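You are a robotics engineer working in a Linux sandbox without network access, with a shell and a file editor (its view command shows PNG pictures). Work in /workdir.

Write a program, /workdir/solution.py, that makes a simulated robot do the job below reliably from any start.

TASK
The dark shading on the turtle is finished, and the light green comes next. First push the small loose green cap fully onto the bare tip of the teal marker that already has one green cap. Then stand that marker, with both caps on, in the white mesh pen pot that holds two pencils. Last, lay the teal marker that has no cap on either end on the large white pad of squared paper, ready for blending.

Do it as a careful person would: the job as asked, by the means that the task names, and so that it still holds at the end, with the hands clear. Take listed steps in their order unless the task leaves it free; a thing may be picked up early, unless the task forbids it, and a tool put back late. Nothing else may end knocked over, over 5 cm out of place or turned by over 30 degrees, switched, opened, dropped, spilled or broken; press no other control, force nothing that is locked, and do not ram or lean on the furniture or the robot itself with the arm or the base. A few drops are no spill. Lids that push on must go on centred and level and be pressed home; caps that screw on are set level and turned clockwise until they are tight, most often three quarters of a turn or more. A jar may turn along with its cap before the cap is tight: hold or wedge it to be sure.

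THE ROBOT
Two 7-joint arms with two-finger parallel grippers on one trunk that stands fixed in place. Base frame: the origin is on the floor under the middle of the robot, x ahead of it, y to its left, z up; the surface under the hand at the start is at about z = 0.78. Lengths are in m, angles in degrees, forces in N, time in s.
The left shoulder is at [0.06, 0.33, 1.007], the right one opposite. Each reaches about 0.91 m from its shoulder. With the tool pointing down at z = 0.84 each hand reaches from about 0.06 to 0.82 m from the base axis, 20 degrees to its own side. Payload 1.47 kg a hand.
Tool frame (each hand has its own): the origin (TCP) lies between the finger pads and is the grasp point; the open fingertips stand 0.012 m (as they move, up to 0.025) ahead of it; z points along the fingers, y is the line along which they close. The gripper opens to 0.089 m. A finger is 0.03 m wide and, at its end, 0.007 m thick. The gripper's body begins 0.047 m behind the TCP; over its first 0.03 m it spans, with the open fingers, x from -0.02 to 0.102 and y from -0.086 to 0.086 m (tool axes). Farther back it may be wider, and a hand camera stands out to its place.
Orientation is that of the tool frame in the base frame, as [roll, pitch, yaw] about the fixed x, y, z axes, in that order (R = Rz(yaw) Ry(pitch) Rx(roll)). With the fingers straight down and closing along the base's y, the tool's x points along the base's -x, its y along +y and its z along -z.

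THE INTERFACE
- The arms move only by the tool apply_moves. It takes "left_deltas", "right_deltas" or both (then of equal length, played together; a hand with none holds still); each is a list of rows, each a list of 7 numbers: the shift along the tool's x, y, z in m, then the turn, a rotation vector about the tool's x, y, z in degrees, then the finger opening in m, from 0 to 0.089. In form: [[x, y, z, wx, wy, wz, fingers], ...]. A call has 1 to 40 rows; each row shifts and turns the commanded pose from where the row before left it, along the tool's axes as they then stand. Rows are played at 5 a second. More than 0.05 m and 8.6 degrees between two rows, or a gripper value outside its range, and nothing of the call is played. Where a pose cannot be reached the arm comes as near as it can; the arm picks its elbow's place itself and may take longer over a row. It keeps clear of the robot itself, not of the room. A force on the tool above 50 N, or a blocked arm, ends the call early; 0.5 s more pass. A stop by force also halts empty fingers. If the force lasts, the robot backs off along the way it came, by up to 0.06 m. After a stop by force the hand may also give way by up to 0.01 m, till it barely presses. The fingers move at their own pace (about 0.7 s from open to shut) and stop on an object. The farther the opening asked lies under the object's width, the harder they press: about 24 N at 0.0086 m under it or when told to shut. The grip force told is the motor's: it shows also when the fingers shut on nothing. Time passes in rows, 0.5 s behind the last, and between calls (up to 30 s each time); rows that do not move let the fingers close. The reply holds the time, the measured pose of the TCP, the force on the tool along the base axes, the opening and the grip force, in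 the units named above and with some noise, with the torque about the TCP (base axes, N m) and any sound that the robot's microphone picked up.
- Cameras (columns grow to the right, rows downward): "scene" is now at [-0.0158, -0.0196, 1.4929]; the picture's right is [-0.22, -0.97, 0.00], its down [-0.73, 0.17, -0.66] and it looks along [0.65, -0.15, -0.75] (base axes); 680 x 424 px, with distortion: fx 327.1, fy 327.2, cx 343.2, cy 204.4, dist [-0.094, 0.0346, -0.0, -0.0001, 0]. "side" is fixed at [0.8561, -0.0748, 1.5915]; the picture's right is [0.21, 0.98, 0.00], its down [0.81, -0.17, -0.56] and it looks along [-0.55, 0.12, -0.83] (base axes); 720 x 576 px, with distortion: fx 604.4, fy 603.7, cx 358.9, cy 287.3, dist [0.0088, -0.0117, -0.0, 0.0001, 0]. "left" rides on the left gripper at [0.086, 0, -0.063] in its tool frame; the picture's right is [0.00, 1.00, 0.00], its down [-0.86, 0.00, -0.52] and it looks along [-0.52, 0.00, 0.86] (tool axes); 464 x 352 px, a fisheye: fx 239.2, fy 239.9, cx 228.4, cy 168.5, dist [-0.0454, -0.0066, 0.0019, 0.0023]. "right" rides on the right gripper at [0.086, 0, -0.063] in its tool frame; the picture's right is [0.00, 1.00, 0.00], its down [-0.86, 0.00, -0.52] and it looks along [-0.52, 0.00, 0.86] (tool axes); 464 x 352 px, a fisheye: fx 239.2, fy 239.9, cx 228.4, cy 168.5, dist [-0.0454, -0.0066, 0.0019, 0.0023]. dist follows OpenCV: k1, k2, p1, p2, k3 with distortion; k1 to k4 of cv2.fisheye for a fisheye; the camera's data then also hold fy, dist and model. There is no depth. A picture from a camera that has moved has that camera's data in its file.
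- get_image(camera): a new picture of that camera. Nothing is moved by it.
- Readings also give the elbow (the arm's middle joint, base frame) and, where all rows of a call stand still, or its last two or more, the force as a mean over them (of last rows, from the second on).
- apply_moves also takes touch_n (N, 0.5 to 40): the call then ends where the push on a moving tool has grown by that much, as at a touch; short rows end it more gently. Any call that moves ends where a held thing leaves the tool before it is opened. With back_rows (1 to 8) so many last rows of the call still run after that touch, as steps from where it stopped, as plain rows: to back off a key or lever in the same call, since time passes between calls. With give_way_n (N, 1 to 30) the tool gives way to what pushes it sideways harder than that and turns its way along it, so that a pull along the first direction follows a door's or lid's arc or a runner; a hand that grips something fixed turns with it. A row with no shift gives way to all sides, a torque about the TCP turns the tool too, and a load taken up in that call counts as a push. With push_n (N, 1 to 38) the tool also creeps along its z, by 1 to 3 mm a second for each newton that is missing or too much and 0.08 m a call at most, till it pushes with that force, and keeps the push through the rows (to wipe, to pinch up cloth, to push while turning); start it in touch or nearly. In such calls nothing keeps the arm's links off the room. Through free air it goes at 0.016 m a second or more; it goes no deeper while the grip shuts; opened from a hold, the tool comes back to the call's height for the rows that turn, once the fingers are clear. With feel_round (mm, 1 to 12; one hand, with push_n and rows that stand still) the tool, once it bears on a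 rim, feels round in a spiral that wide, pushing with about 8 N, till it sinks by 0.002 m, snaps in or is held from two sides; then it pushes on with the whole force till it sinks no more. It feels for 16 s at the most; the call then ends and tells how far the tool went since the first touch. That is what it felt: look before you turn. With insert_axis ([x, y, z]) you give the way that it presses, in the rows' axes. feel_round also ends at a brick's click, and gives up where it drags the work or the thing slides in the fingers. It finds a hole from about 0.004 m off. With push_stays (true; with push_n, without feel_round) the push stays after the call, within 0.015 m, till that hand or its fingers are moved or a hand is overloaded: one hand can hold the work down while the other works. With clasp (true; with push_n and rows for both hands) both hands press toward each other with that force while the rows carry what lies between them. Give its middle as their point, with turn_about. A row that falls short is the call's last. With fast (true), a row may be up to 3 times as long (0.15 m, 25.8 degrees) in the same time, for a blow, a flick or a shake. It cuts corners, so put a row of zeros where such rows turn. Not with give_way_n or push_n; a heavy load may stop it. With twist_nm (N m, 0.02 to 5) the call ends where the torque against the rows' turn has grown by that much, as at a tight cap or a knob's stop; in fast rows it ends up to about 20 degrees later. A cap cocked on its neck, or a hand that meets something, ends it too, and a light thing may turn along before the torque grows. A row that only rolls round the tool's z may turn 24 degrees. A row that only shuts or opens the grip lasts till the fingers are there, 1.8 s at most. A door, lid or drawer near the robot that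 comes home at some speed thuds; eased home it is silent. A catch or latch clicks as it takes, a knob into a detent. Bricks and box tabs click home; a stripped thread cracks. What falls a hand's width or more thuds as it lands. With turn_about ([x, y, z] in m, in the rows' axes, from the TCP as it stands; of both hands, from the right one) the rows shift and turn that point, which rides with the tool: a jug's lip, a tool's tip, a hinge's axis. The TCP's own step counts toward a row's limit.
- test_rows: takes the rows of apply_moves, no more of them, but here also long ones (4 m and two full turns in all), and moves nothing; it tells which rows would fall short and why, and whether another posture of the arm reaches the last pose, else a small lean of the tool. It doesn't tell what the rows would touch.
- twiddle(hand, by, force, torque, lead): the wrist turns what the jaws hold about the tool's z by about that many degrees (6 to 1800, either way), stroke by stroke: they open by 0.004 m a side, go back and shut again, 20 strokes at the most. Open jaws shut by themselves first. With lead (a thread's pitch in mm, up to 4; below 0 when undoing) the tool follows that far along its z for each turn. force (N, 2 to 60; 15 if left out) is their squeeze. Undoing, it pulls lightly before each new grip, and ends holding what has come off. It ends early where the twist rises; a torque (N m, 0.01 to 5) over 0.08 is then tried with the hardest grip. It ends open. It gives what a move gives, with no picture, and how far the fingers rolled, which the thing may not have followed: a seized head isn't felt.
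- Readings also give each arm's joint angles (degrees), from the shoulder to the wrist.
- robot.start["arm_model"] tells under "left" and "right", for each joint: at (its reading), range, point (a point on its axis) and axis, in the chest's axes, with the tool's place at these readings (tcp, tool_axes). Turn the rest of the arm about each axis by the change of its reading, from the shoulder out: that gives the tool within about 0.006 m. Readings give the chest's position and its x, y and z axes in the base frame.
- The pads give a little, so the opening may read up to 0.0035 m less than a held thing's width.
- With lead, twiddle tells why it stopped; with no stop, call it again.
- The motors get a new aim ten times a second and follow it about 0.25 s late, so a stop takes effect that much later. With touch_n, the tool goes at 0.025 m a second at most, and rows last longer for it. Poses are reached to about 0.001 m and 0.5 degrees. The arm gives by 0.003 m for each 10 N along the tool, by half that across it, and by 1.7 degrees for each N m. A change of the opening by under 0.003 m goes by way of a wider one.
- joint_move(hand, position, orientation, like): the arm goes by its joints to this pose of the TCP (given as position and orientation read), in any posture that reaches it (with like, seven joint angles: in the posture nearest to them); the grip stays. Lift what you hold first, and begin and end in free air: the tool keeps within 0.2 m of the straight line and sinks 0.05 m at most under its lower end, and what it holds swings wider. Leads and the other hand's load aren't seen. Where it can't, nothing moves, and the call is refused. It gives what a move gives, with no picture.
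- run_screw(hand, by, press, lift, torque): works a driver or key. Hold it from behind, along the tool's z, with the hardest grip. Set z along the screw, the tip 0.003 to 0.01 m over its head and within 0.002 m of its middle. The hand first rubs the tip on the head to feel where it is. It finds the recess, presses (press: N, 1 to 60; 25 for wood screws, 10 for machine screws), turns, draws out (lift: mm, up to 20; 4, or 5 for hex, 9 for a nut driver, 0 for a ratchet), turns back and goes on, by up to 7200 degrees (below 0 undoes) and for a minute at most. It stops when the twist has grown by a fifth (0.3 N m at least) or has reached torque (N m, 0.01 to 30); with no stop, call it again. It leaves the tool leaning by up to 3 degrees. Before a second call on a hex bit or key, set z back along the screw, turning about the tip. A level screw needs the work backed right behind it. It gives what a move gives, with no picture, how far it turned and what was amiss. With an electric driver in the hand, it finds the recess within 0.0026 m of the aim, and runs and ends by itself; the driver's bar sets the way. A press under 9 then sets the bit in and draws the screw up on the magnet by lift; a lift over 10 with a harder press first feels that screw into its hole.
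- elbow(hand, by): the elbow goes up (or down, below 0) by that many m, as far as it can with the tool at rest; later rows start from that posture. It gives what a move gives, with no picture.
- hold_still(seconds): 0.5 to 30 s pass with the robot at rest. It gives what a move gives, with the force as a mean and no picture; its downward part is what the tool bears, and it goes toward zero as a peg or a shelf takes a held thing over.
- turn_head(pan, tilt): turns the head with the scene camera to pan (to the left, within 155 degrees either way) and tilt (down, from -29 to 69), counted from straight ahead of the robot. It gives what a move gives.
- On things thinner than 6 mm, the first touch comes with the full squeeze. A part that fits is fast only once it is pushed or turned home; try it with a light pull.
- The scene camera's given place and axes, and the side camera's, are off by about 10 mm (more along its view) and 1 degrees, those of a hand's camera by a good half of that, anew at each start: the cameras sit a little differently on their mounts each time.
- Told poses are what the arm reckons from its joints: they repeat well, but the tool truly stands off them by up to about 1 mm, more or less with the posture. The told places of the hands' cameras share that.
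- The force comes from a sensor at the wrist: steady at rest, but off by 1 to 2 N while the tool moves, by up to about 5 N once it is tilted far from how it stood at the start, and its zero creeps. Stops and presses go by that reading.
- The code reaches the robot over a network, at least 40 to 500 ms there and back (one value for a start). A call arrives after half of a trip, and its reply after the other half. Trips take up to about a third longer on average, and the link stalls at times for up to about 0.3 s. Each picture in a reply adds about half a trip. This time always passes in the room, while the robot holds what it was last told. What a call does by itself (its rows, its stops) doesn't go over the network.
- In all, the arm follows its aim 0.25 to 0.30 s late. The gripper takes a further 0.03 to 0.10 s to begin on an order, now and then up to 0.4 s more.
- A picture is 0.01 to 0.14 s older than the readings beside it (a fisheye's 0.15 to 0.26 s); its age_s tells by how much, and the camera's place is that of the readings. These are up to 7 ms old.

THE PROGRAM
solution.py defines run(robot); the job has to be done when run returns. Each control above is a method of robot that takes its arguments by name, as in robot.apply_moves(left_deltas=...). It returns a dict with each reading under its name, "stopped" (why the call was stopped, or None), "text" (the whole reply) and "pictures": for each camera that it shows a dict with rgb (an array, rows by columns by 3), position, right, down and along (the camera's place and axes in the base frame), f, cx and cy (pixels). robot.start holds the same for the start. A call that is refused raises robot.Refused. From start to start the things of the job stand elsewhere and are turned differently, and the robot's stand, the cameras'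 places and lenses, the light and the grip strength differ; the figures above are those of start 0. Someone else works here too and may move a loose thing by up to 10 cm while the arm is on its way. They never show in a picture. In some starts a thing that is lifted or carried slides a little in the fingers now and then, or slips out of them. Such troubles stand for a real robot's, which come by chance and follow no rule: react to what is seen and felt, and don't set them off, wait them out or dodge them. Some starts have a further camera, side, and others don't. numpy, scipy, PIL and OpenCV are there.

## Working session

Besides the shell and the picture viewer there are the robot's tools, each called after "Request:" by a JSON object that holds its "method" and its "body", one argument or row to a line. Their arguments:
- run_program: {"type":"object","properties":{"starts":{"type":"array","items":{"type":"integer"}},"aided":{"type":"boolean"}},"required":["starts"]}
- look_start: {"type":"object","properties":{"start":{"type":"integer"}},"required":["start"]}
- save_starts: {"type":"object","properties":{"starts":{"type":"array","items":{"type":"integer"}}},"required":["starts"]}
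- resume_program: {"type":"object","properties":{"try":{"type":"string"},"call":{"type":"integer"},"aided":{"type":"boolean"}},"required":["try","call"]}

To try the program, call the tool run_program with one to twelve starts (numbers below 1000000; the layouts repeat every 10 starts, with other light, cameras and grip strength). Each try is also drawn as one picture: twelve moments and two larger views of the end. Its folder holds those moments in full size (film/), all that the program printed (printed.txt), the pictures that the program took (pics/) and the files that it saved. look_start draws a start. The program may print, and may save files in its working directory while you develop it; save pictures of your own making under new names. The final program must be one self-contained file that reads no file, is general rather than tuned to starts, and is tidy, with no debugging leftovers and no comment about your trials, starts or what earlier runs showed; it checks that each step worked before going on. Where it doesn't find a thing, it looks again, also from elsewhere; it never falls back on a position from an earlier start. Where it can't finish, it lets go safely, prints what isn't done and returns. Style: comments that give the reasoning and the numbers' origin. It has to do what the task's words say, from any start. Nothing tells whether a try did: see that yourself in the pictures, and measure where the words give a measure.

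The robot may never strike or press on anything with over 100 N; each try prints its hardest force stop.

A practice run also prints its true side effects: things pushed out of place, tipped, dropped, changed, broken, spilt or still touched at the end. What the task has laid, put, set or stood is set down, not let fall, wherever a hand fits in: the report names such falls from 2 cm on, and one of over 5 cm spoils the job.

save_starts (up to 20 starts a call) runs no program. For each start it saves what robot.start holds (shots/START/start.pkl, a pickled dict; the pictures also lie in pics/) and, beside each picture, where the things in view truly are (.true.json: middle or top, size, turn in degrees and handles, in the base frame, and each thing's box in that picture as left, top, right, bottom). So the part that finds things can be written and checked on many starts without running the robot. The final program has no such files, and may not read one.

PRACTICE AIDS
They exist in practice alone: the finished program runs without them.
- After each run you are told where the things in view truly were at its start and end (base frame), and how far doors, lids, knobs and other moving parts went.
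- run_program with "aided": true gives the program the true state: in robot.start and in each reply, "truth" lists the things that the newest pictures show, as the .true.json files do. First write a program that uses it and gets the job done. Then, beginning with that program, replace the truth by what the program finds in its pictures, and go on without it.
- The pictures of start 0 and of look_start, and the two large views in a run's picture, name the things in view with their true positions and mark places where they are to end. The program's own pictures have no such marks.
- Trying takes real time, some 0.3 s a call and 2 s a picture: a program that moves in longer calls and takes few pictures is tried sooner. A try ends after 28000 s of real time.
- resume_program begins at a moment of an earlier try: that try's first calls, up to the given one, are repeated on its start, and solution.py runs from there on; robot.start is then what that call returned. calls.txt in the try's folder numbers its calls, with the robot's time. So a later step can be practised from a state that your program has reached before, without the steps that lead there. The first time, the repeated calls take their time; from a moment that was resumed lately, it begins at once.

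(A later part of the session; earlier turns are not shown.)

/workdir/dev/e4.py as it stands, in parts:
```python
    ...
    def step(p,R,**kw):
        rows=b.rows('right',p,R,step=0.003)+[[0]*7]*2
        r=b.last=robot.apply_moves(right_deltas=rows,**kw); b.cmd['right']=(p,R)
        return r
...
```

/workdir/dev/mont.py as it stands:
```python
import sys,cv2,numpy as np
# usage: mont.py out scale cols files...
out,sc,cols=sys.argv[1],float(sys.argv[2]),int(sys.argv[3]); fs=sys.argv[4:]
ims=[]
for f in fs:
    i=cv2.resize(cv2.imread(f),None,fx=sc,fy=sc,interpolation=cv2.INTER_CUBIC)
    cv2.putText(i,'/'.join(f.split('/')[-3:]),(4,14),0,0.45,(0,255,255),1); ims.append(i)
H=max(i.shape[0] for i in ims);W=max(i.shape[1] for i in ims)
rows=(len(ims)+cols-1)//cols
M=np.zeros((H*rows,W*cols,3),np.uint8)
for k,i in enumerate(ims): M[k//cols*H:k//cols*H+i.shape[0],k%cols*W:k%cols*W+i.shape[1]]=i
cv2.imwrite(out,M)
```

```bash
cd /workdir; python3 -c "
import pickle
for s in range(20):
    st=pickle.load(open(f'shots/{s}/start.pkl','rb'))
    print(s,st['left_position'],st['left_orientation'],st['left_joint angles'],'|',st['right_orientation'],st['right_joint angles'])
"; head -8 runs/007_start8/printed.txt; python3 -c "
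import pickle
st=pickle.load(open('/workdir/shots/8/start.pkl','rb')); print(st['arm_model'])"
```

```text
0 [0.4553, 0.1873, 1.0146] [-180.0, 0.1, 179.9] [76.0, -18.1, -49.9, 120.5, -14.5, 71.9, -148.0] | [179.8, -0.1, -179.9] [64.5, -30.8, -37.8, 127.5, -18.5, 78.3, -145.5]
1 [0.4157, 0.2048, 1.0913] [179.9, 0.2, 180.0] [37.4, -20.3, -14.5, 116.2, -5.2, 83.5, -155.7] | [-179.9, -0.1, 179.8] [80.4, -30.4, -48.3, 123.6, -22.7, 78.8, -138.7]
2 [0.4619, 0.6552, 1.0497] [179.9, 0.1, 180.0] [-26.1, 7.5, -13.9, 94.6, 1.8, 78.0, 139.7] | [180.0, 0.1, -180.0] [84.2, -25.2, -49.1, 114.9, -19.0, 82.5, -139.5]
3 [0.4628, 0.2422, 1.0226] [-180.0, 0.0, -180.0] [75.5, -23.7, -54.0, 120.4, -19.7, 75.0, -150.8] | [180.0, 0.0, 179.9] [58.4, -25.5, -20.8, 118.9, -8.8, 85.2, -139.7]
4 [0.3887, 0.2518, 1.0972] [-180.0, 0.0, -180.0] [34.5, -28.2, -15.6, 121.0, -7.3, 86.3, -158.9] | [179.9, 0.1, -180.0] [59.4, -22.1, -20.7, 115.8, -7.7, 84.8, -139.2]
5 [0.4381, 0.1503, 1.0694] [-179.9, 0.0, -179.9] [65.0, -14.7, -34.6, 112.5, -8.3, 79.7, -147.2] | [-180.0, 0.0, 180.0] [63.5, -30.6, -25.0, 121.1, -12.5, 87.2, -137.7]
6 [0.4413, 0.1414, 1.0545] [-179.9, 0.0, -179.8] [45.4, -11.1, -17.3, 113.8, -3.3, 76.8, -150.7] | [-180.0, 0.0, 179.9] [81.1, -28.9, -48.7, 122.6, -21.7, 78.3, -139.1]
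7 [0.4309, 0.1688, 1.0645] [-180.0, 0.0, 179.9] [52.2, -16.2, -24.7, 116.0, -6.9, 78.9, -150.4] | [-179.9, -0.1, 180.0] [113.6, -41.0, -83.2, 104.1, -41.0, 83.9, -142.0]
8 [0.3481, 0.6089, 1.0668] [179.9, -0.1, -179.9] [-37.5, -15.3, -5.6, 116.3, -1.6, 78.9, 137.5] | [-179.7, 0.0, 179.8] [97.1, -29.5, -64.6, 117.2, -27.3, 78.1, -137.9]
9 [0.4077, 0.2187, 1.076] [180.0, 0.0, 180.0] [70.7, -31.1, -39.9, 119.9, -19.4, 85.2, -143.2] | [179.9, 0.1, 179.9] [66.4, -14.8, -37.2, 121.5, -9.4, 70.5, -146.7]
10 [0.4366, 0.1524, 1.0652] [180.0, 0.1, 179.8] [49.9, -13.4, -21.7, 113.8, -5.1, 78.6, -150.5] | [-180.0, 0.0, 179.9] [65.4, -18.2, -35.4, 114.3, -10.6, 80.9, -146.9]
11 [0.3362, 0.6199, 1.0431] [-180.0, 0.0, 180.0] [-55.1, -15.4, 7.6, 120.2, 2.1, 75.1, 131.8] | [180.0, 0.0, 180.0] [53.4, -9.7, -24.0, 117.0, -4.2, 71.9, -149.1]
12 [0.4616, 0.6545, 1.0131] [-180.0, 0.0, -180.0] [-36.2, 7.5, -3.0, 100.3, 0.4, 72.3, 140.7] | [-179.9, 0.0, 180.0] [84.5, -25.6, -50.2, 118.0, -19.8, 79.7, -139.0]
13 [0.3932, 0.2444, 1.0903] [-180.0, 0.0, 180.0] [61.9, -33.3, -34.1, 120.7, -18.0, 88.0, -147.0] | [-180.0, 0.0, 180.0] [60.7, -22.9, -22.0, 118.7, -8.5, 82.7, -138.6]
14 [0.5604, 0.3527, 0.9966] [-179.9, 0.1, 180.0] [106.3, -48.2, -82.1, 102.8, -47.7, 87.1, -149.0] | [-180.0, 0.0, 180.0] [82.2, -25.3, -49.2, 120.2, -19.3, 77.7, -139.8]
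15 [0.4345, 0.1593, 1.0417] [-180.0, 0.0, -180.0] [39.9, -13.5, -13.8, 118.4, -3.3, 74.7, -152.6] | [180.0, 0.0, -180.0] [79.9, -31.7, -48.1, 124.9, -23.6, 78.5, -138.6]
16 [0.3575, 0.5982, 1.1035] [-180.0, 0.0, 180.0] [-52.0, -14.9, 8.4, 109.8, 2.2, 84.9, 136.0] | [180.0, 0.0, -180.0] [78.9, -34.9, -46.5, 124.3, -24.8, 82.1, -138.2]
17 [0.4354, 0.1586, 1.0426] [-180.0, 0.0, -180.0] [50.3, -14.2, -22.9, 118.1, -5.7, 75.1, -150.5] | [-180.0, 0.1, 179.9] [62.2, -27.7, -23.5, 118.0, -10.8, 87.7, -138.4]
18 [0.4053, 0.2232, 1.0397] [180.0, 0.0, 180.0] [70.0, -32.7, -41.4, 126.4, -21.2, 80.0, -142.6] | [-179.9, 0.1, -179.9] [60.7, -25.7, -22.3, 118.4, -9.6, 85.6, -138.9]
19 [0.4354, 0.1571, 1.0297] [-180.0, 0.0, -180.0] [49.9, -13.8, -22.6, 119.8, -5.5, 73.0, -150.5] | [-180.0, 0.0, -180.0] [56.8, -22.2, -18.9, 118.5, -7.1, 82.7, -139.9]
None [(array([-0.2, -0.1,  0.3]), [-69.6, -27.6, 18.5, 128.0, 8.8, 78.5, 175.4]), (array([-0.2,  0. , -0.2]), [41.0, -62.8, -51.0, 123.6, -45.0, 102.3, -130.6])]
None [(array([ 0. , -0.1,  0.2]), [-107.7, -42.3, 87.3, 99.3, 31.1, 107.4, 172.7]), (array([ 0.1,  0.6, -0.2]), [113.6, -34.6, -91.7, 100.7, -23.4, 102.1, -131.3])]
None [(array([0. , 0.4, 0.1]), [-87.8, -58.1, 56.9, 130.2, 62.7, 101.8, 174.2]), (array([0.4, 0.3, 0.3]), [69.0, -48.7, -58.0, 135.4, -24.9, 64.7, -113.2])]
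None [(array([ 13.9, -56. ,   0.2]), [-132.7, -114.1, 28.9, 129.8, 88.5, 154.7, 175.6]), (array([12.4, 48.4,  0.3]), [56.1, -39.8, -44.1, 138.0, -30.4, 66.1, -87.7])]
None [(array([53.9,  3.6,  0.4]), [-132.7, -113.9, 29.0, 129.6, 88.5, 154.7, 175.5]), (array([44.8, -9.8,  1.6]), [54.9, -41.7, -44.4, 138.7, -27.1, 66.0, -84.4])]
None [(array([ 273.7, -189.6,   37.9]), [-137.1, -93.4, 34.4, 81.4, 93.0, 125.8, 101.2]), (array([261.4, 144.7,  32.9]), [130.9, -53.6, -77.8, 79.9, -73.2, 114.4, -175.5])]
right goal [ 0.716 -0.008  1.   ] err mm [-346.7 -103.   -49.1] deg 65.66 stop None F [0.0, 0.5, 0.4] w 0.0888 q [148.3, -53.1, -77.7, 115.2, -52.9, 111.3, -146.0] t 19.2 []
right goal [ 0.716 -0.008  0.98 ] err mm [-346.2 -104.1  -30.7] deg 65.59 stop None F [-0.1, 0.8, 0.4] w 0.0888 q [148.0, -53.3, -77.7, 115.5, -53.1, 111.1, -146.0] t 21.3 []
{'left': {'at': [-37.53, -15.26, -5.64, 116.3, -1.59, 78.9, 137.45], 'range': [[-175.0, 175.0], [-116.0, 118.0], [-175.0, 175.0], [-3.0, 181.0], [-175.0, 175.0], [-95.0, 178.0], [-175.0, 175.0]], 'point': [[0.06, 0.33, 0.0], [0.06, 0.33, 0.0], [-0.0012, 0.283, 0.2827], [0.0357, 0.3178, 0.2964], [0.2923, 0.5573, 0.3065], [0.2923, 0.5573, 0.3065], [0.3481, 0.6089, 0.2095]], 'axis': [[0.0, 0.0, -1.0], [-0.6092, 0.793, 0.0], [0.2087, 0.1604, -0.9647], [-0.6814, 0.7315, -0.0259], [-0.7214, -0.6652, 0.1926], [-0.6777, 0.7353, 0.0013], [0.001, -0.0009, 1.0]], 'slides': [False, False, False, False, False, False, False], 'tcp': [0.348, 0.609, 0.0597], 'tool_axes': [[-1.0, -0.002, 0.0009], [-0.002, 1.0, 0.0009], [-0.001, 0.0009, -1.0]]}, 'right': {'at': [97.14, -29.53, -64.56, 117.16, -27.31, 78.09, -137.87], 'range': [[-175.0, 175.0], [-116.0, 118.0], [-175.0, 175.0], [-3.0, 181.0], [-175.0, 175.0], [-95.0, 178.0], [-175.0, 175.0]], 'point': [[0.06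, -0.33, 0.0], [0.06, -0.33, 0.0], [0.0779, -0.4733, 0.2549], [0.1225, -0.4479, 0.266], [0.4062, -0.2409, 0.262], [0.4062, -0.2409, 0.262], [0.4628, -0.1906, 0.1648]], 'axis': [[0.0, 0.0, 1.0], [-0.9923, -0.1242, 0.0], [0.0612, -0.4891, 0.8701], [-0.5238, 0.7263, 0.4451], [0.728, 0.653, -0.2088], [-0.6683, 0.7438, -0.004], [0.0008, -0.0046, -1.0]], 'slides': [False, False, False, False, False, False, False], 'tcp': [0.4629, -0.1913, 0.015], 'tool_axes': [[-1.0, 0.0034, -0.0008], [0.0034, 1.0, -0.0046], [0.0008, -0.0046, -1.0]]}}
```

View /workdir/runs/007_start8/film.png

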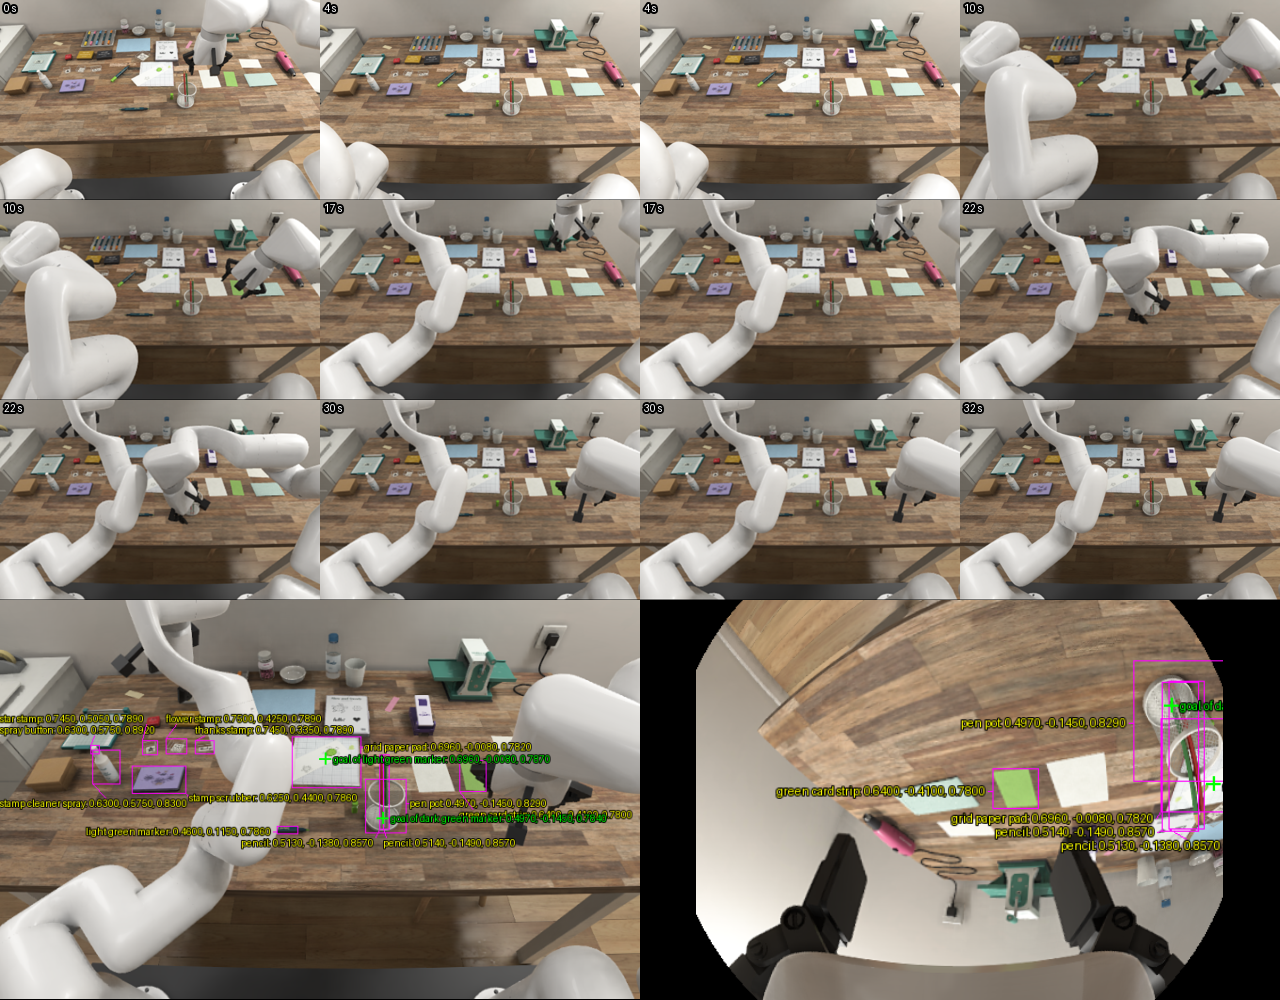

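```bash
cd /workdir; mkdir -p src; cat > src/a_geom.py <<'EOF'
import itertools

import cv2
import numpy as np
from scipy import ndimage
from scipy.optimize import least_squares
from scipy.spatial.transform import Rotation

# ---------------------------------------------------------------- geometry
# Poses are 4 x 4 matrices in the base frame, lengths are in m.

EX, EY, EZ = np.eye(3)


def unit(v):
    v = np.asarray(v, float)
    return v / (np.linalg.norm(v, axis=-1, keepdims=True) + 1e-12)


def pose(axes=np.eye(3), origin=(0, 0, 0)):
    T = np.eye(4)
    T[:3, :3], T[:3, 3] = axes, origin
    return T


def shift(v):
    return pose(origin=v)


def turn(axis, degrees):
    return pose(Rotation.from_rotvec(unit(axis) * np.radians(degrees)).as_matrix())


def frame(origin, z, y):
    """The pose at origin with this z axis and with its y axis as near to y as can be."""
    z = unit(z)
    y = unit(y - z * np.dot(y, z))
    return pose(np.column_stack([np.cross(y, z), y, z]), origin)


def nudge(v):
    """The pose made of a shift v[:3] and a rotation vector v[3:6] (radians)."""
    return pose(cv2.Rodrigues(np.asarray(v[3:6], float))[0], v[:3])


def inverse(T):
    return pose(T[:3, :3].T, -T[:3, :3].T @ T[:3, 3])


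def apply(T, points):
    return np.asarray(points, float) @ T[:3, :3].T + T[:3, 3]


def heading(degrees):
    """Level unit vectors, counted from the base's x toward its y."""
    a = np.radians(degrees)
    return np.stack([np.cos(a), np.sin(a), np.zeros_like(a)], -1)


def difference(A, B):
    """How far pose B is from pose A: (m, degrees)."""
    D = inverse(A) @ B
    return np.linalg.norm(D[:3, 3]), np.degrees(Rotation.from_matrix(D[:3, :3]).magnitude())


def downward(position, yaw, lean=(0, 0)):
    """A tool pose with the fingers down and the camera looking toward the heading yaw.
    lean (degrees) swings the fingers toward the base's x and y."""
    R = Rotation.from_rotvec([lean[1], -lean[0], 0], degrees=True) * Rotation.from_euler("xyz", [180, 0, 180 + yaw], degrees=True)
    return pose(R.as_matrix(), position)


def to_segment(points, a, b):
    """Distances of points from the straight piece a-b."""
    s = np.clip((points - a) @ (b - a) / np.dot(b - a, b - a), 0, 1)
    return np.linalg.norm(points - a - s[..., None] * (b - a), axis=-1)


# ---------------------------------------------------------------- arm kinematics

class Chain:
    """The joints of one arm, from robot.start["arm_model"]; works on many postures at once."""

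    # The arm has a joint to spare. It is spent on keeping the elbow up and a little outward,
    # as the arm itself likes to stand, which also keeps the links far above the table.
    EASY = np.radians([45, -15, -30, 110, -5, 70, 0])
    EASE = 0.004 * np.array([0.5, 0.5, 1, 0.1, 1, 0.1, 0.01])

    def __init__(self, model, chest):
        self.zero = np.radians(model["at"])
        self.limits = np.array(model["range"])
        self.points = apply(chest, model["point"])
        self.axes = unit(model["axis"]) @ chest[:3, :3].T
        self.tool = chest @ pose(Rotation.from_matrix(np.transpose(model["tool_axes"])).as_matrix(), model["tcp"])

    def forward(self, q):
        """Tool poses, joint places and joint axes for postures q (n x 7, radians)."""
        R, t = np.tile(np.eye(3), (len(q), 1, 1)), np.zeros((len(q), 3))
        points, axes = [], []
        for i in range(7):
            points.append(R @ self.points[i] + t)
            axes.append(R @ self.axes[i])
            R = R @ Rotation.from_rotvec((q[:, i:i + 1] - self.zero[i]) * self.axes[i]).as_matrix()
            t = points[-1] - R @ self.points[i]
        T = np.tile(np.eye(4), (len(q), 1, 1))
        T[:, :3, :3], T[:, :3, 3] = R @ self.tool[:3, :3], R @ self.tool[:3, 3] + t
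        return T, np.stack(points, 1), np.stack(axes, 1)

    def improve(self, q, goals):
        """One damped least-squares step toward the goals; also gives the miss before the step."""
        T, points, axes = self.forward(q)
        arm = 0.2  # m; weighs a turn against a shift
        spin = Rotation.from_matrix(goals[:, :3, :3] @ T[:, :3, :3].transpose(0, 2, 1)).as_rotvec()
        miss = np.hstack([goals[:, :3, 3] - T[:, :3, 3], arm * spin])
        Jt = np.concatenate([np.cross(axes, T[:, None, :3, 3] - points), arm * axes], 2)
        damping = 2e-5 + 0.3 * np.sum(miss ** 2, 1)
        A = Jt @ Jt.transpose(0, 2, 1) + np.diag(self.EASE ** 2) + damping[:, None, None] * np.eye(7)
        b = Jt @ miss[..., None] + (self.EASE ** 2 * (self.EASY - q))[..., None]
        return q + np.linalg.solve(A, b)[..., 0], np.linalg.norm(miss, axis=1)

    def solve(self, goals):
        """Postures (degrees) for tool poses, and a strain for each: about 0 if easy, infinite if out of reach."""
        goals = np.array(goals)
        q = np.tile(self.EASY, (len(goals), 1))
        # The last joint only rolls the tool, so it can be set to its share beforehand.
        T = self.forward(q)[0]
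        out = goals[:, :2, 3] - self.points[0, :2]
        easy_out = T[0, :2, 3] - self.points[0, :2]
        q[:, 0] += self.axes[0, 2] * (np.arctan2(out[:, 1], out[:, 0]) - np.arctan2(easy_out[1], easy_out[0]))
        T, _, axes = self.forward(q)
        D = T[:, :3, :3].transpose(0, 2, 1) @ goals[:, :3, :3]
        sense = np.sum(axes[:, 6] * T[:, :3, 2], 1)
        q[:, 6] += sense * np.arctan2(D[:, 1, 0] - D[:, 0, 1], D[:, 0, 0] + D[:, 1, 1])
        for _ in range(25):
            q, miss = self.improve(q, goals)
        points = self.forward(q)[1]
        q = np.degrees(q)
        q[:, 6] = (q[:, 6] + 180) % 360 - 180
        spare = np.minimum(q - self.limits[:, 0], self.limits[:, 1] - q).min(1)
        # Shoulder to wrist is 0.649 m with the arm straight; it moves badly over the last few cm.
        stretch = np.linalg.norm(points[:, 4] - points[:, 0], axis=1)
        strain = np.maximum(0, 1 - spare / 25) ** 2 + (np.maximum(0, stretch - 0.58) / 0.05) ** 2
        strain[(miss > 0.002) | (spare < 2) | (stretch > 0.638)] = np.inf
        return q, strain

    def follow(self, q, path):
        """The posture (degrees) after following the path from q, with no regard to the joints' ends."""
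        q = np.radians([q])
        for T in path:
            for _ in range(2):
                q = self.improve(q, T[None])[0]
        return np.degrees(q[0])
EOF
cat > dev/t1.py <<'EOF'
exec(open('src/a_geom.py').read())
import pickle,time
np.set_printoptions(precision=1,suppress=True,linewidth=150)
L=pickle.load(open('runs/007_start0/log.pkl','rb'))
st=L[0][2]
chest=pose(np.transpose(st['chest axes']),st['chest position'])
for h in ('left','right'):
    ch=Chain(st['arm_model'][h],chest)
    Ts=[];qs=[]
    for n,kw,r in L:
        if h+'_position' in r:
            Ts.append(pose(Rotation.from_euler('xyz',r[h+'_orientation'],degrees=True).as_matrix(),r[h+'_position']));qs.append(r[h+'_joint angles'])
    F=ch.forward(np.radians(qs))[0]
    t=time.time();q,s=ch.solve(Ts);print(time.time()-t)
    for i in range(len(Ts)): print(np.round(difference(F[i],Ts[i]),4)*[1e3,1],np.array(qs[i]),q[i],round(s[i],2))
print(downward([0,0,0],0),downward([0,0,0],90,(20,0)))
t=time.time();q,s=ch.solve([downward([0.3+0.3*np.random.rand(),-0.1,0.9],np.random.rand()*360,np.random.randn(2)*25) for i in range(2000)]);print(time.time()-t,np.isfinite(s).mean())
EOF
python3 dev/t1.py
```

```text
0.007937192916870117
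[0.4 0.1] [  76.   -18.1  -49.9  120.5  -14.5   71.9 -148. ] [  50.6  -12.7  -28.2  120.8   -6.3   70.4 -154.9] 0.04
[0.5 0. ] [  31.7  -53.7  -50.3  125.   -38.6   94.6 -137.8] [  -1.   -33.   -34.7  127.5  -18.4   80.9 -158.5] 0.12
[0.3 0.2] [  31.7  -53.7  -50.3  125.   -38.6   94.5 -137.8] [  -1.   -33.   -34.6  127.5  -18.4   81.  -158.4] 0.11
[0.3 0.1] [  67.8   18.9  -73.7  101.4   14.4   98.4 -170. ] [  32.7    7.7  -31.4  101.9    4.3   96.3 -159.7] 0.15
[0.2 0. ] [  56.8  -37.5  -50.8  136.4  -10.9   60.6 -125.2] [  39.   -28.2  -36.9  136.7    3.5   59.7 -137.2] 0.0
[0.8 0. ] [ 30.6 -21.2 -17.8 133.2 -31.5  76.  -55.5] [ 36.  -22.  -22.5 133.  -33.1  77.1 -54.1] 0.0
[0.4 0.1] [ 21.4 -53.7 -12.9 160.4 -19.9  49.3  -8.9] [ 22.8 -54.  -14.2 160.3 -21.4  49.7  -7.8] 0.03
[0.5 0.1] [  46.9  -55.8  -48.8  126.4  -38.6   95.7 -120.7] [  11.   -34.1  -31.5  129.   -17.    81.2 -143.3] 0.0
[0.  0.1] [  46.8  -55.7  -48.8  126.4  -38.6   95.7 -120.7] [  10.9  -34.2  -31.4  129.1  -17.1   81.1 -143.2] 0.0
[0.2 0.1] [  46.8  -55.7  -48.8  126.4  -38.6   95.7 -120.7] [  11.   -34.1  -31.5  129.   -17.    81.2 -143.3] 0.0
[0.1 0.1] [  46.8  -55.7  -48.8  126.4  -38.6   95.7 -120.7] [  11.   -34.1  -31.5  129.   -17.    81.2 -143.3] 0.0
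[0.2 0.1] [  46.8  -55.7  -48.8  126.4  -38.6   95.7 -120.7] [  11.   -34.1  -31.5  129.   -17.    81.2 -143.3] 0.0
[0.2 0.1] [  46.8  -55.7  -48.8  126.4  -38.6   95.7 -120.7] [  11.   -34.1  -31.5  129.   -17.    81.2 -143.3] 0.0
[0.4 0.1] [  46.9  -55.7  -48.8  126.4  -38.6   95.7 -120.7] [  11.   -34.1  -31.5  129.   -17.    81.2 -143.2] 0.0
[0.5 0.1] [  46.8  -55.7  -48.8  126.3  -38.6   95.7 -120.7] [  10.9  -34.1  -31.5  129.   -17.    81.2 -143.3] 0.0
[0.4 0.1] [  46.8  -55.7  -48.8  126.4  -38.6   95.7 -120.7] [  10.9  -34.1  -31.5  129.   -17.    81.2 -143.3] 0.0
[0.4 0.1] [  46.8  -55.7  -48.8  126.4  -38.6   95.7 -120.7] [  10.9  -34.1  -31.5  129.   -17.    81.2 -143.3] 0.0
0.007428646087646484
[0.5 0.1] [  64.5  -30.8  -37.8  127.5  -18.5   78.3 -145.5] [  47.9  -25.9  -25.4  127.9  -10.9   76.1 -152.7] 0.01
[0.4 0.2] [  29.4  -51.7  -49.8  125.2  -37.    93.2 -139.3] [  -1.   -33.2  -34.7  127.5  -18.3   81.1 -158.3] 0.11
[0.7 0.2] [  29.4  -51.8  -49.8  125.2  -37.    93.1 -139.3] [  -1.   -33.2  -34.6  127.5  -18.4   81.2 -158.2] 0.11
[0.5 0.1] [  65.8   16.5  -70.3  101.6   12.6   97.9 -168.1] [  32.8    7.7  -31.3  101.9    4.3   96.5 -159.7] 0.15
[0.6 0.1] [  56.7  -37.7  -50.8  136.4  -10.8   60.7 -125.2] [  39.   -28.4  -37.   136.6    3.6   59.9 -137.2] 0.0
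[0.2 0.1] [ 30.5 -21.7 -17.6 133.6 -31.8  75.9 -55.4] [ 35.9 -22.4 -22.2 133.4 -33.4  77.  -53.9] 0.0
[0.4 0.1] [ 21.5 -53.7 -12.8 160.3 -20.2  49.5  -8.7] [ 22.9 -53.9 -14.  160.2 -21.6  49.8  -7.5] 0.03
[0.3 0.1] [  47.1  -55.6  -48.8  126.2  -38.7   96.  -120.8] [  11.2  -34.   -31.4  128.8  -17.1   81.5 -143.4] 0.0
[1.  0.1] [ 164.2  -45.7 -113.1   69.3  -29.    98.1 -125.7] [  36.2   30.6  -19.9   70.1   16.8   94.6 -153. ] 0.11
[0.3 0.1] [ 163.8  -45.5 -112.9   69.8  -29.    97.8 -125.7] [  36.4   30.2  -20.    70.7   16.7   94.1 -153.1] 0.09
[0.3 0. ] [ 160.7  -48.9 -116.4   82.8  -31.6   84.  -125. ] [  36.9   32.2  -18.4   83.9   17.3   79.3 -155.3] 0.05
[0.8 0. ] [ 160.6  -48.8 -116.4   82.9  -31.6   83.9 -125. ] [  37.    32.1  -18.5   84.    17.3   79.2 -155.3] 0.05
[0.4 0.1] [ 164.2  -44.6 -114.3   70.1  -27.9   97.3 -126.3] [  36.4   30.2  -20.    70.8   16.7   94.  -153. ] 0.09
[0.3 0. ] [  90.6  -38.1  -57.5  126.6  -19.7   86.6 -124.8] [  51.9  -19.9  -29.1  127.5   -1.1   82.3 -144.5] 0.0
[0.3 0. ] [  90.7  -38.1  -57.6  126.5  -19.7   86.7 -124.9] [  51.8  -19.8  -29.1  127.4   -1.    82.3 -144.7] 0.0
[0.5 0.1] [ 65.7 -32.  -22.1 137.5 -18.5  80.6 -38.2] [ 61.  -31.1 -18.4 137.6 -16.6  79.8 -40.2] 0.0
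[0.3 0.1] [ 65.8 -31.9 -22.2 137.4 -18.5  80.6 -38.3] [ 61.  -30.9 -18.5 137.5 -16.5  79.9 -40.3] 0.0
[[-1.  0.  0.  0.]
 [ 0.  1.  0.  0.]
 [ 0.  0. -1.  0.]
 [ 0.  0.  0.  1.]] [[-0.  -0.9  0.3  0. ]
 [-1.   0.   0.   0. ]
 [-0.  -0.3 -0.9  0. ]
 [ 0.   0.   0.   1. ]]
0.268993616104126 0.925
```

```bash
cd /workdir; cat > src/b_cam.py <<'EOF'


# ---------------------------------------------------------------- cameras

class View:
    """One picture with its camera. mount is what calibration found to add to the told pose."""

    def __init__(self, picture, mount=np.eye(4)):
        self.rgb = np.asarray(picture["rgb"], np.float32)
        axes = np.column_stack([picture["right"], picture["down"], picture["along"]])
        self.told = pose(Rotation.from_matrix(axes).as_matrix(), picture["position"])
        self.pose = self.told @ mount
        self.focal = np.array([picture["f"], picture.get("fy", picture["f"])])
        self.centre = np.array([picture["cx"], picture["cy"]])
        self.dist = np.concatenate([picture.get("dist", []), np.zeros(5)])
        self.fisheye = picture.get("model") == "fisheye"

    def _stretch(self, angle):
        k = self.dist
        return angle * (1 + k[0] * angle ** 2 + k[1] * angle ** 4 + k[2] * angle ** 6 + k[3] * angle ** 8)

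    def project(self, points):
        """Pixels of points; far outside the picture for those the lens doesn't take in."""
        P = (np.asarray(points) - self.pose[:3, 3]) @ self.pose[:3, :3]
        radius = np.linalg.norm(P[..., :2], axis=-1, keepdims=True) + 1e-12
        angle = np.arctan2(radius, P[..., 2:])
        if self.fisheye:
            flat = P[..., :2] / radius * self._stretch(angle)
        else:
            k1, k2, p1, p2, k3 = self.dist[:5]
            x, y = np.moveaxis(P[..., :2] / np.maximum(P[..., 2:], 1e-3), -1, 0)
            r2 = x * x + y * y
            gain = 1 + r2 * (k1 + r2 * (k2 + r2 * k3))
            flat = np.stack([x * gain + 2 * p1 * x * y + p2 * (r2 + 2 * x * x),
                             y * gain + p1 * (r2 + 2 * y * y) + 2 * p2 * x * y], -1)
        # The fisheyes' image circle ends a little over 1 rad from the axis.
        return np.where(angle < 1.02, flat * self.focal + self.centre, -1e3)

    def rays(self, pixels):
        """Directions of a fisheye's pixels in the camera's own axes."""
        flat = (pixels - self.centre) / self.focal
        radius = np.linalg.norm(flat, axis=-1, keepdims=True) + 1e-12
        angles = np.linspace(0, 1.4, 700)
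        angle = np.interp(radius, self._stretch(angles), angles)
        return np.concatenate([flat / radius * np.sin(angle), np.cos(angle)], -1)

    def shows(self, points):
        """Which points lie in the picture and, for a hand's camera, not behind its own gripper."""
        pixels = self.project(points)
        inside = np.all((pixels > 2) & (pixels < np.array(self.rgb.shape[1::-1]) - 3), -1)
        return inside & (pixels[..., 1] < self.centre[1] + 0.12 * self.focal[1]) if self.fisheye else inside

    def sample(self, points, image=None):
        """The picture's colours (or another image's values) where these points appear."""
        return pick(self.rgb if image is None else image, self.project(points))


def pick(image, pixels):
    """Bilinear values of an image at pixels (... x 2); 0 outside."""
    grid = np.asarray(pixels, np.float32)
    flat = grid.reshape(-1, 2)
    padded = np.resize(flat, (-(-len(flat) // 512), 512, 2))  # cv2.remap limits each side's length
    values = cv2.remap(image, padded, None, cv2.INTER_LINEAR)
    return values.reshape((-1,) + image.shape[2:])[:len(flat)].reshape(grid.shape[:-1] + image.shape[2:])


class Chart:
    """A level grid of points (rows along x, columns along y) on which pictures are laid flat."""

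    def __init__(self, low, high, z, step):
        self.low, self.step, self.z = np.asarray(low, float), step, z
        count = np.round((np.asarray(high) - self.low) / step).astype(int) + 1
        self.points = self.place(np.moveaxis(np.indices(count), 0, -1))

    def place(self, cells):
        xy = self.low + np.asarray(cells) * self.step
        return np.concatenate([xy, np.full(xy.shape[:-1] + (1,), self.z)], -1)


def match_grain(a, b, table, reach):
    """Rays of two views that meet the same bit of wood grain, found by correlating patches of
    both pictures laid flat on the table; reach is the largest shift looked for, in chart cells."""
    middle = (a.pose[:2, 3] + b.pose[:2, 3]) / 2
    chart = Chart(middle - 0.3, middle + 0.3, table, 0.0012)
    flat = []
    for view in (a, b):
        grey = np.log(view.sample(chart.points).mean(-1) + 20)
        flat.append(cv2.GaussianBlur(grey, (0, 0), 0.9) - cv2.GaussianBlur(grey, (0, 0), 5))
    half = 16
    rim = half + reach
    both = ndimage.minimum_filter(a.shows(chart.points) & b.shows(chart.points), 2 * half + 5)
    here, there = [], []
    for i, j in itertools.product(range(rim, len(both) - rim, 14), repeat=2):
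        if not both[i, j]:
            continue
        score = cv2.matchTemplate(flat[1][i - rim:i + rim + 1, j - rim:j + rim + 1],
                                  flat[0][i - half:i + half + 1, j - half:j + half + 1], cv2.TM_CCOEFF_NORMED)
        u, v = np.unravel_index(score.argmax(), score.shape)
        if score[u, v] < 0.65 or min(u, v) == 0 or max(u, v) == 2 * reach:
            continue
        s = score[u - 1:u + 2, v - 1:v + 2]
        twist = (s[2, 2] - s[2, 0] - s[0, 2] + s[0, 0]) / 4
        bend = np.array([[s[2, 1] - 2 * s[1, 1] + s[0, 1], twist], [twist, s[1, 2] - 2 * s[1, 1] + s[1, 0]]])
        if np.linalg.eigvalsh(bend).max() > -0.03:  # a patch with one straight edge slides along it
            continue
        here.append([i, j])
        there.append([i + u - reach, j + v - reach] - np.linalg.solve(bend, [s[2, 1] - s[0, 1], s[1, 2] - s[1, 0]]) / 2)
    return [unit(apply(inverse(view.pose), chart.place(np.reshape(cells, (-1, 2))))) for view, cells in ((a, here), (b, there))]


def calibrate(groups, table):
    """Finds how each hand camera truly sits, and the table's height, from groups of views of the
    table (one group a camera): only the right values make the grain of all views coincide.
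    Gives the mounts, the height and for each camera the number of patches that agree to 1 mm."""
    x = np.append(np.zeros(6 * len(groups)), table)
    # Told errors of the mounts: some 6 mm and 0.6 degrees. They only steady the fit.
    spread = np.append(np.tile([0.006] * 3 + [0.01] * 3, len(groups)), 0.01)
    prior = x.copy()

    def gaps(x):
        found = []
        for k, a, b, rays in matches:
            ends = []
            for view, ray in zip((a, b), rays):
                T = view.told @ nudge(x[6 * k:6 * k + 6])
                d = ray @ T[:3, :3].T
                ends.append(T[:2, 3] + d[:, :2] * (x[-1] - T[2, 3]) / d[:, 2:])
            found.append(ends[0] - ends[1])
        return found

    for reach, noise in ((26, 0.002), (6, 0.0005), (3, 0.0004)):
        matches = [(k, a, b, match_grain(a, b, x[-1], reach))
                   for k, views in enumerate(groups) for a, b in itertools.combinations(views, 2)]
        for loss in ("soft_l1", "cauchy"):
            x = least_squares(lambda v: np.append(np.concatenate(gaps(v)).ravel() / noise, (v - prior) / spread),
                              x, loss=loss, x_scale=spread, max_nfev=25).x
        for k, views in enumerate(groups):
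            for view in views:
                view.pose = view.told @ nudge(x[6 * k:6 * k + 6])
    agreed = np.zeros(len(groups), int)
    for match, gap in zip(matches, gaps(x)):
        agreed[match[0]] += np.sum(np.linalg.norm(gap, axis=1) < 0.001)
    return [nudge(x[6 * k:6 * k + 6]) for k in range(len(groups))], x[-1], agreed
EOF
cat > dev/t2.py <<'EOF'
exec(open('src/a_geom.py').read()+open('src/b_cam.py').read())
import pickle,time,sys
np.set_printoptions(precision=2,suppress=True,linewidth=150)
L=pickle.load(open('runs/007_start0/log.pkl','rb'))
G={'left':[],'right':[]}
for n,kw,r in L:
    if n=='get_image' and kw['camera'] in G: G[kw['camera']].append(View(r['pictures'][kw['camera']]))
def show(groups):
    for g in groups:
        for v in g: v.pose=v.told
    t=time.time();m,z,n=calibrate(groups,0.78)
    print(round(time.time()-t,1),'z',round(z,4),n,[(M[:3,3]*1e3,np.degrees(Rotation.from_matrix(M[:3,:3]).as_rotvec())) for M in m])
show([G['left'][:4],G['right'][:4]])
show([G['left'][:4]]);show([G['right'][:4]]);show([G['right'][4:]]);show([G['right']])
show([G['left'][:3]]);show([G['left'][1:4]])
EOF
python3 dev/t2.py; python3 dev/mont.py v/a.png 1 4 $(ls runs/007_start0/pics/*{left,right}.png | grep -v 000_)
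```

```text
4.6 z 0.7814 [534 622] [(array([-2.34, -8.48,  1.76]), array([ 0.11,  0.43, -0.3 ])), (array([ 4.33,  2.51, -3.15]), array([ 0.27, -0.42, -0.25]))]
2.3 z 0.7838 [533] [(array([-2.41, -8.15,  2.17]), array([ 0.14,  0.43, -0.23]))]
2.3 z 0.7777 [669] [(array([ 4.1 ,  2.02, -4.08]), array([ 0.19, -0.39, -0.1 ]))]
2.4 z 0.7756 [364] [(array([ 3.3 , -1.3 , -0.13]), array([-0.11, -0.51,  0.  ]))]
11.7 z 0.7802 [1533] [(array([ 4.58,  1.19, -3.76]), array([-0.01, -0.45, -0.25]))]
1.5 z 0.7819 [286] [(array([-2.17, -8.1 ,  2.12]), array([ 0.11,  0.47, -0.38]))]
1.4 z 0.7811 [204] [(array([-2.68, -8.11,  1.96]), array([ 0.24,  0.45, -0.27]))]
```

View /workdir/v/a.png

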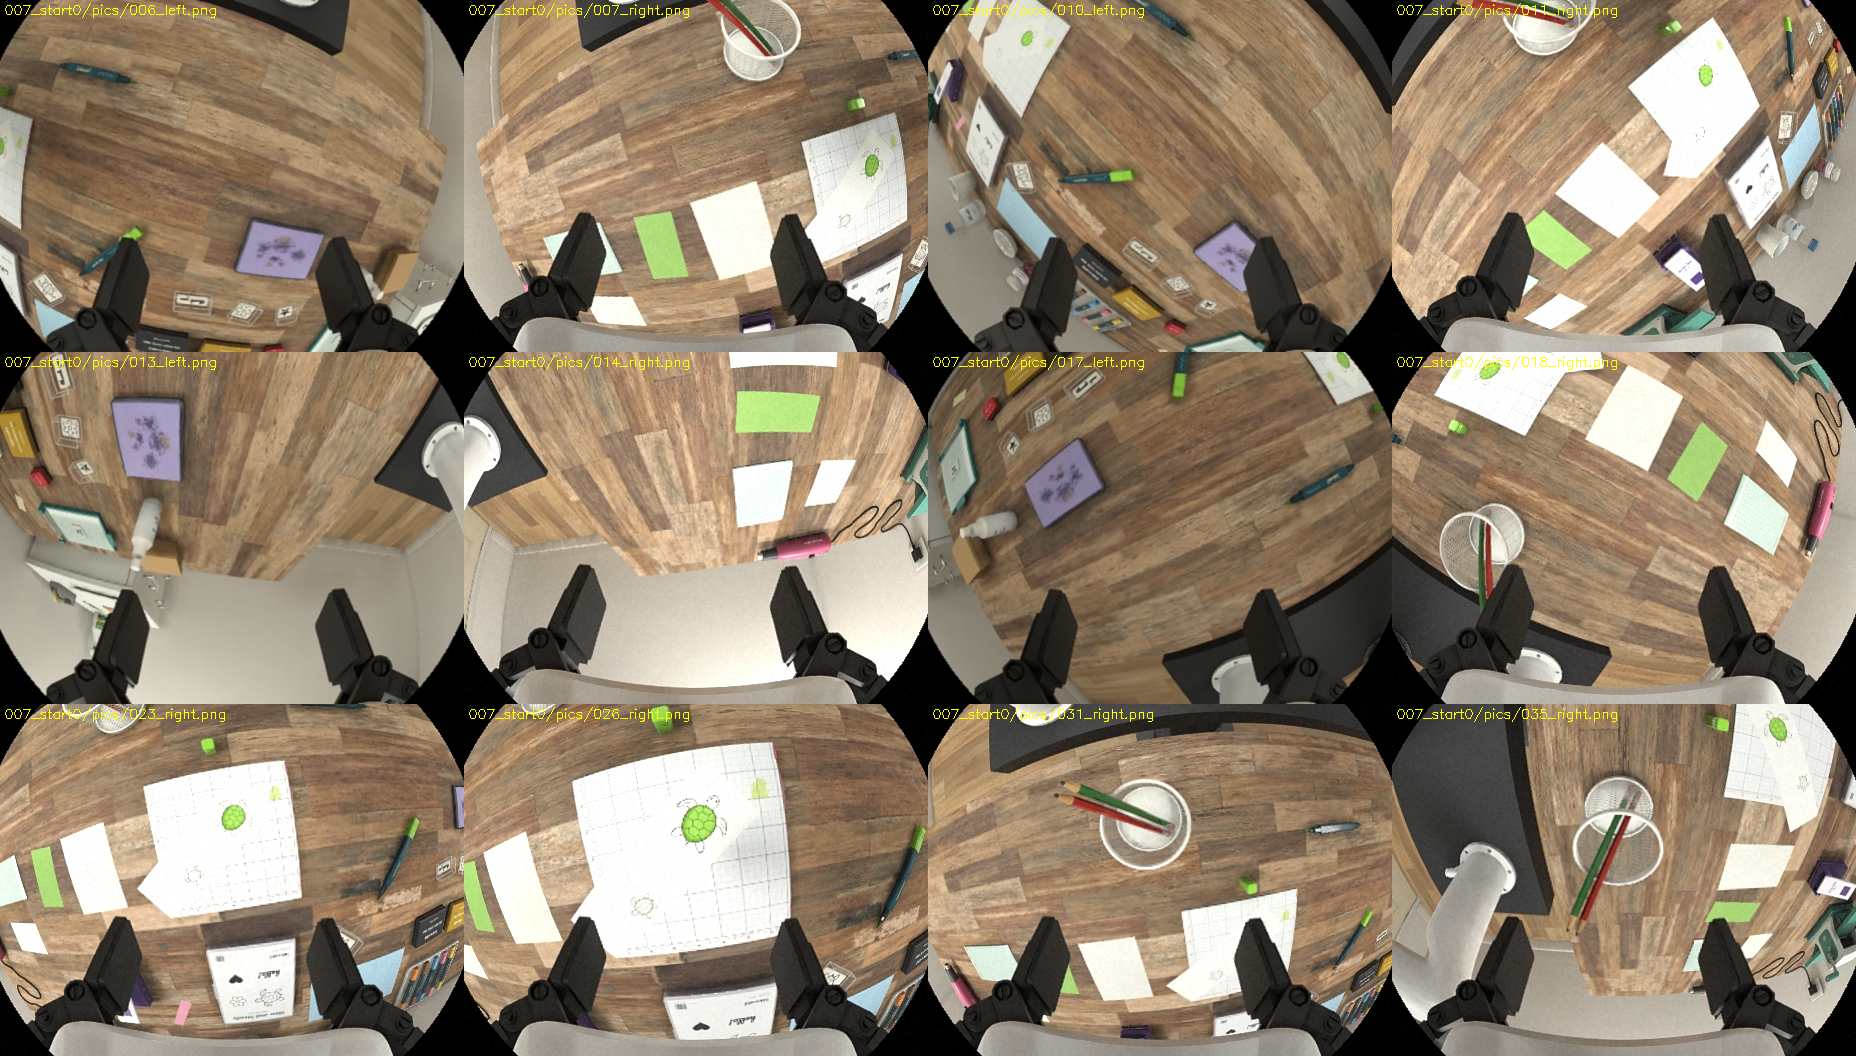

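```bash
cd /workdir; cat > dev/t3.py <<'EOF'
exec(open('src/a_geom.py').read()+open('src/b_cam.py').read())
import pickle,time,sys
np.set_printoptions(precision=2,suppress=True,linewidth=170)
L=pickle.load(open('runs/007_start0/log.pkl','rb'))
G={'left':[],'right':[]}
for n,kw,r in L:
    if n=='get_image' and kw['camera'] in G: G[kw['camera']].append(View(r['pictures'][kw['camera']]))
for name,views in (('L',G['left'][:4]),('R',G['right'][:4]),('R8',G['right'])):
    for v in views: v.pose=v.told
    m,z,n=calibrate([views],0.78)
    M=[]
    for (i,a),(j,b) in itertools.combinations(enumerate(views),2):
        ra,rb=match_grain(a,b,z,3)
        M.append((i,j,a.project(apply(a.pose,ra)),b.project(apply(b.pose,rb))))
    v0=views[0]; f0,c0,d0=v0.focal.copy(),v0.centre.copy(),v0.dist.copy()
    def res(x):
        v0.focal=f0*(1+x[7]+np.array([0,x[12]])); v0.centre=c0+x[8:10]*100; v0.dist=d0.copy(); v0.dist[0]+=x[10]; v0.dist[1]+=x[11]
        out=[]
        for i,j,pa,pb in M:
            e=[]
            for k,p in ((i,pa),(j,pb)):
                T=views[k].told@nudge(x[:6])@nudge(x[13+6*k:19+6*k]); d=v0.rays(p)@T[:3,:3].T
                e.append(T[:2,3]+d[:,:2]*(0.78+x[6]-T[2,3])/d[:,2:])
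            out.append(e[0]-e[1])
        return out
    N=13+6*len(views)
    for label,free,pp in (('base',[],0),('f',[7],0),('f,c',[7,8,9],0),('f,c,k',[7,8,9,10,11,12],0),('pose',[],1),('f,c,pose',[7,8,9],1)):
        sp=np.full(N,1e-7); sp[:7]=0.02; sp[free]=0.05
        if pp: sp[13:]=np.tile([0.0004]*3+[0.001]*3,len(views))
        r=least_squares(lambda x:np.append(np.concatenate(res(x)).ravel()/0.0003,x/sp),np.zeros(N),loss='cauchy',x_scale=sp)
        e=np.linalg.norm(np.concatenate(res(r.x)),axis=1)
        print(name,label,'med mm',np.round(np.median(e)*1e3,3),'t',r.x[:3]*1e3,'r',np.degrees(r.x[3:6]),'z',round(r.x[6]*1e3,1),'lens',r.x[7:13]*100)
        if pp: print((r.x[13:].reshape(-1,6)*[1e3,1e3,1e3,57,57,57]).round(2).tolist())
    v0.focal,v0.centre,v0.dist=f0,c0,d0
EOF
python3 dev/t3.py
```

```text
L base med mm 0.298 t [-2.42 -8.1   2.19] r [ 0.15  0.43 -0.23] z 3.9 lens [ 0.  0. -0. -0. -0. -0.]
L f med mm 0.293 t [-2.52 -8.12  0.62] r [ 0.14  0.44 -0.18] z 4.5 lens [ 0.46  0.    0.   -0.   -0.   -0.  ]
L f,c med mm 0.289 t [-2.57 -8.01  0.62] r [ 0.13  0.51 -0.18] z 4.5 lens [ 0.46  0.25  0.11 -0.   -0.   -0.  ]
L f,c,k med mm 0.219 t [-2.49 -8.   -1.01] r [ 0.22  0.57 -0.12] z 5.5 lens [ 1.19  0.56 -0.24 -0.4   0.01 -0.06]
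L pose med mm 0.001 t [-3.62  5.95 44.59] r [ 0.51 -0.03 -0.16] z 266.1 lens [ 0. -0. -0. -0. -0.  0.]
[[-0.02, -9.7, -0.06, -0.0, -0.0, 0.0], [0.03, 31.45, 0.08, -0.0, 0.0, 0.0], [19.51, 27.47, -42.97, -0.0, 0.0, -0.0], [-0.01, 0.01, -0.01, -0.0, 0.0, 0.0]]
L f,c,pose med mm 0.001 t [-3.62  5.95 44.58] r [ 0.51 -0.03 -0.16] z 266.1 lens [ 0.   -0.05 -0.02 -0.   -0.    0.  ]
[[-0.02, -9.7, -0.06, -0.0, -0.0, 0.0], [0.03, 31.45, 0.08, -0.0, 0.0, 0.0], [19.51, 27.47, -42.97, -0.0, 0.0, -0.0], [-0.01, 0.01, -0.01, -0.0, 0.0, 0.0]]
R base med mm 0.28 t [ 4.08  1.98 -4.1 ] r [ 0.18 -0.39 -0.1 ] z -2.4 lens [-0.  0.  0. -0. -0. -0.]
R f med mm 0.278 t [ 4.07  1.97 -3.98] r [ 0.18 -0.39 -0.1 ] z -2.5 lens [-0.04  0.    0.   -0.    0.   -0.  ]
R f,c med mm 0.263 t [ 4.11  2.53 -5.06] r [ 0.1  -0.22 -0.08] z -2.4 lens [ 0.27  0.7   0.7   0.    0.   -0.  ]
R f,c,k med mm 0.24 t [ 4.04  2.06 -4.15] r [ 0.16 -0.17 -0.06] z -2.9 lens [ 0.08  0.86  0.03 -0.23  0.21 -0.19]
R pose med mm 0.001 t [ 3.39  6.56 45.46] r [0.57 0.03 0.17] z 266.0 lens [-0.  0. -0. -0. -0.  0.]
[[0.02, -9.99, -0.08, -0.0, 0.0, -0.0], [-0.03, 30.45, 0.08, -0.0, -0.0, 0.0], [-18.43, 26.01, -43.66, -0.0, -0.0, 0.0], [0.01, 0.01, 0.0, -0.0, -0.0, -0.0]]
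R f,c,pose med mm 0.001 t [ 2.6  36.03 41.76] r [-0.35  0.03 -0.24] z 269.2 lens [ 0.01  0.04  0.03  0.    0.   -0.  ]
[[-0.04, -41.91, -0.11, 0.0, -0.0, 0.0], [0.08, 0.05, -0.08, 0.0, 0.0, -0.0], [-20.4, -0.04, -41.49, 0.0, -0.0, 0.0], [-0.03, -26.5, 0.55, 0.0, -0.0, -0.0]]
R8 base med mm 0.64 t [ 4.56  1.12 -3.79] r [-0.02 -0.44 -0.25] z 0.2 lens [ 0.  0.  0.  0.  0. -0.]
R8 f med mm 0.63 t [ 4.65  1.32 -4.06] r [ 0.01 -0.46 -0.25] z 0.2 lens [ 0.08  0.    0.   -0.   -0.   -0.  ]
R8 f,c med mm 0.652 t [ 4.55  1.42 -4.08] r [-0.03 -0.28 -0.24] z 0.3 lens [ 0.1   0.68  0.22 -0.   -0.   -0.  ]
R8 f,c,k med mm 0.619 t [ 4.54  1.29 -3.81] r [ 0.05 -0.09 -0.2 ] z 0.0 lens [ 0.    1.47 -0.35  0.49 -0.41 -0.33]
R8 pose med mm 0.0 t [-34.95  -1.16  57.24] r [ 0.28 -1.46  0.43] z 245.4 lens [ 0. -0. -0.  0.  0. -0.]
[[69.15, -26.02, 0.07, 0.0, 0.0, 0.0], [48.26, 0.02, -0.31, 0.0, 0.0, 0.0], [0.1, 0.03, -70.07, -0.0, 0.0, -0.0], [-0.09, -0.05, 0.16, -0.0, 0.0, 0.0], [-150.03, -74.12, -14.63, -0.0, 0.0, 0.0], [-152.11, -46.67, -110.38, 0.0, 0.0, -0.0], [-0.01, 92.85, 29.24, -0.0, 0.0, 0.0], [125.45, 114.17, 66.55, -0.0, 0.0, -0.0]]
R8 f,c,pose med mm 0.0 t [-34.95  -1.16  57.24] r [ 0.28 -1.46  0.43] z 245.4 lens [ 0.01 -0.03 -0.    0.    0.   -0.  ]
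[[69.15, -26.02, 0.07, 0.0, 0.0, 0.0], [48.26, 0.02, -0.31, 0.0, 0.0, 0.0], [0.1, 0.03, -70.07, -0.0, 0.0, -0.0], [-0.09, -0.05, 0.16, -0.0, 0.0, 0.0], [-150.03, -74.12, -14.63, -0.0, 0.0, 0.0], [-152.11, -46.67, -110.38, 0.0, 0.0, -0.0], [-0.01, 92.85, 29.24, -0.0, 0.0, 0.0], [125.45, 114.17, 66.55, -0.0, 0.0, -0.0]]
```

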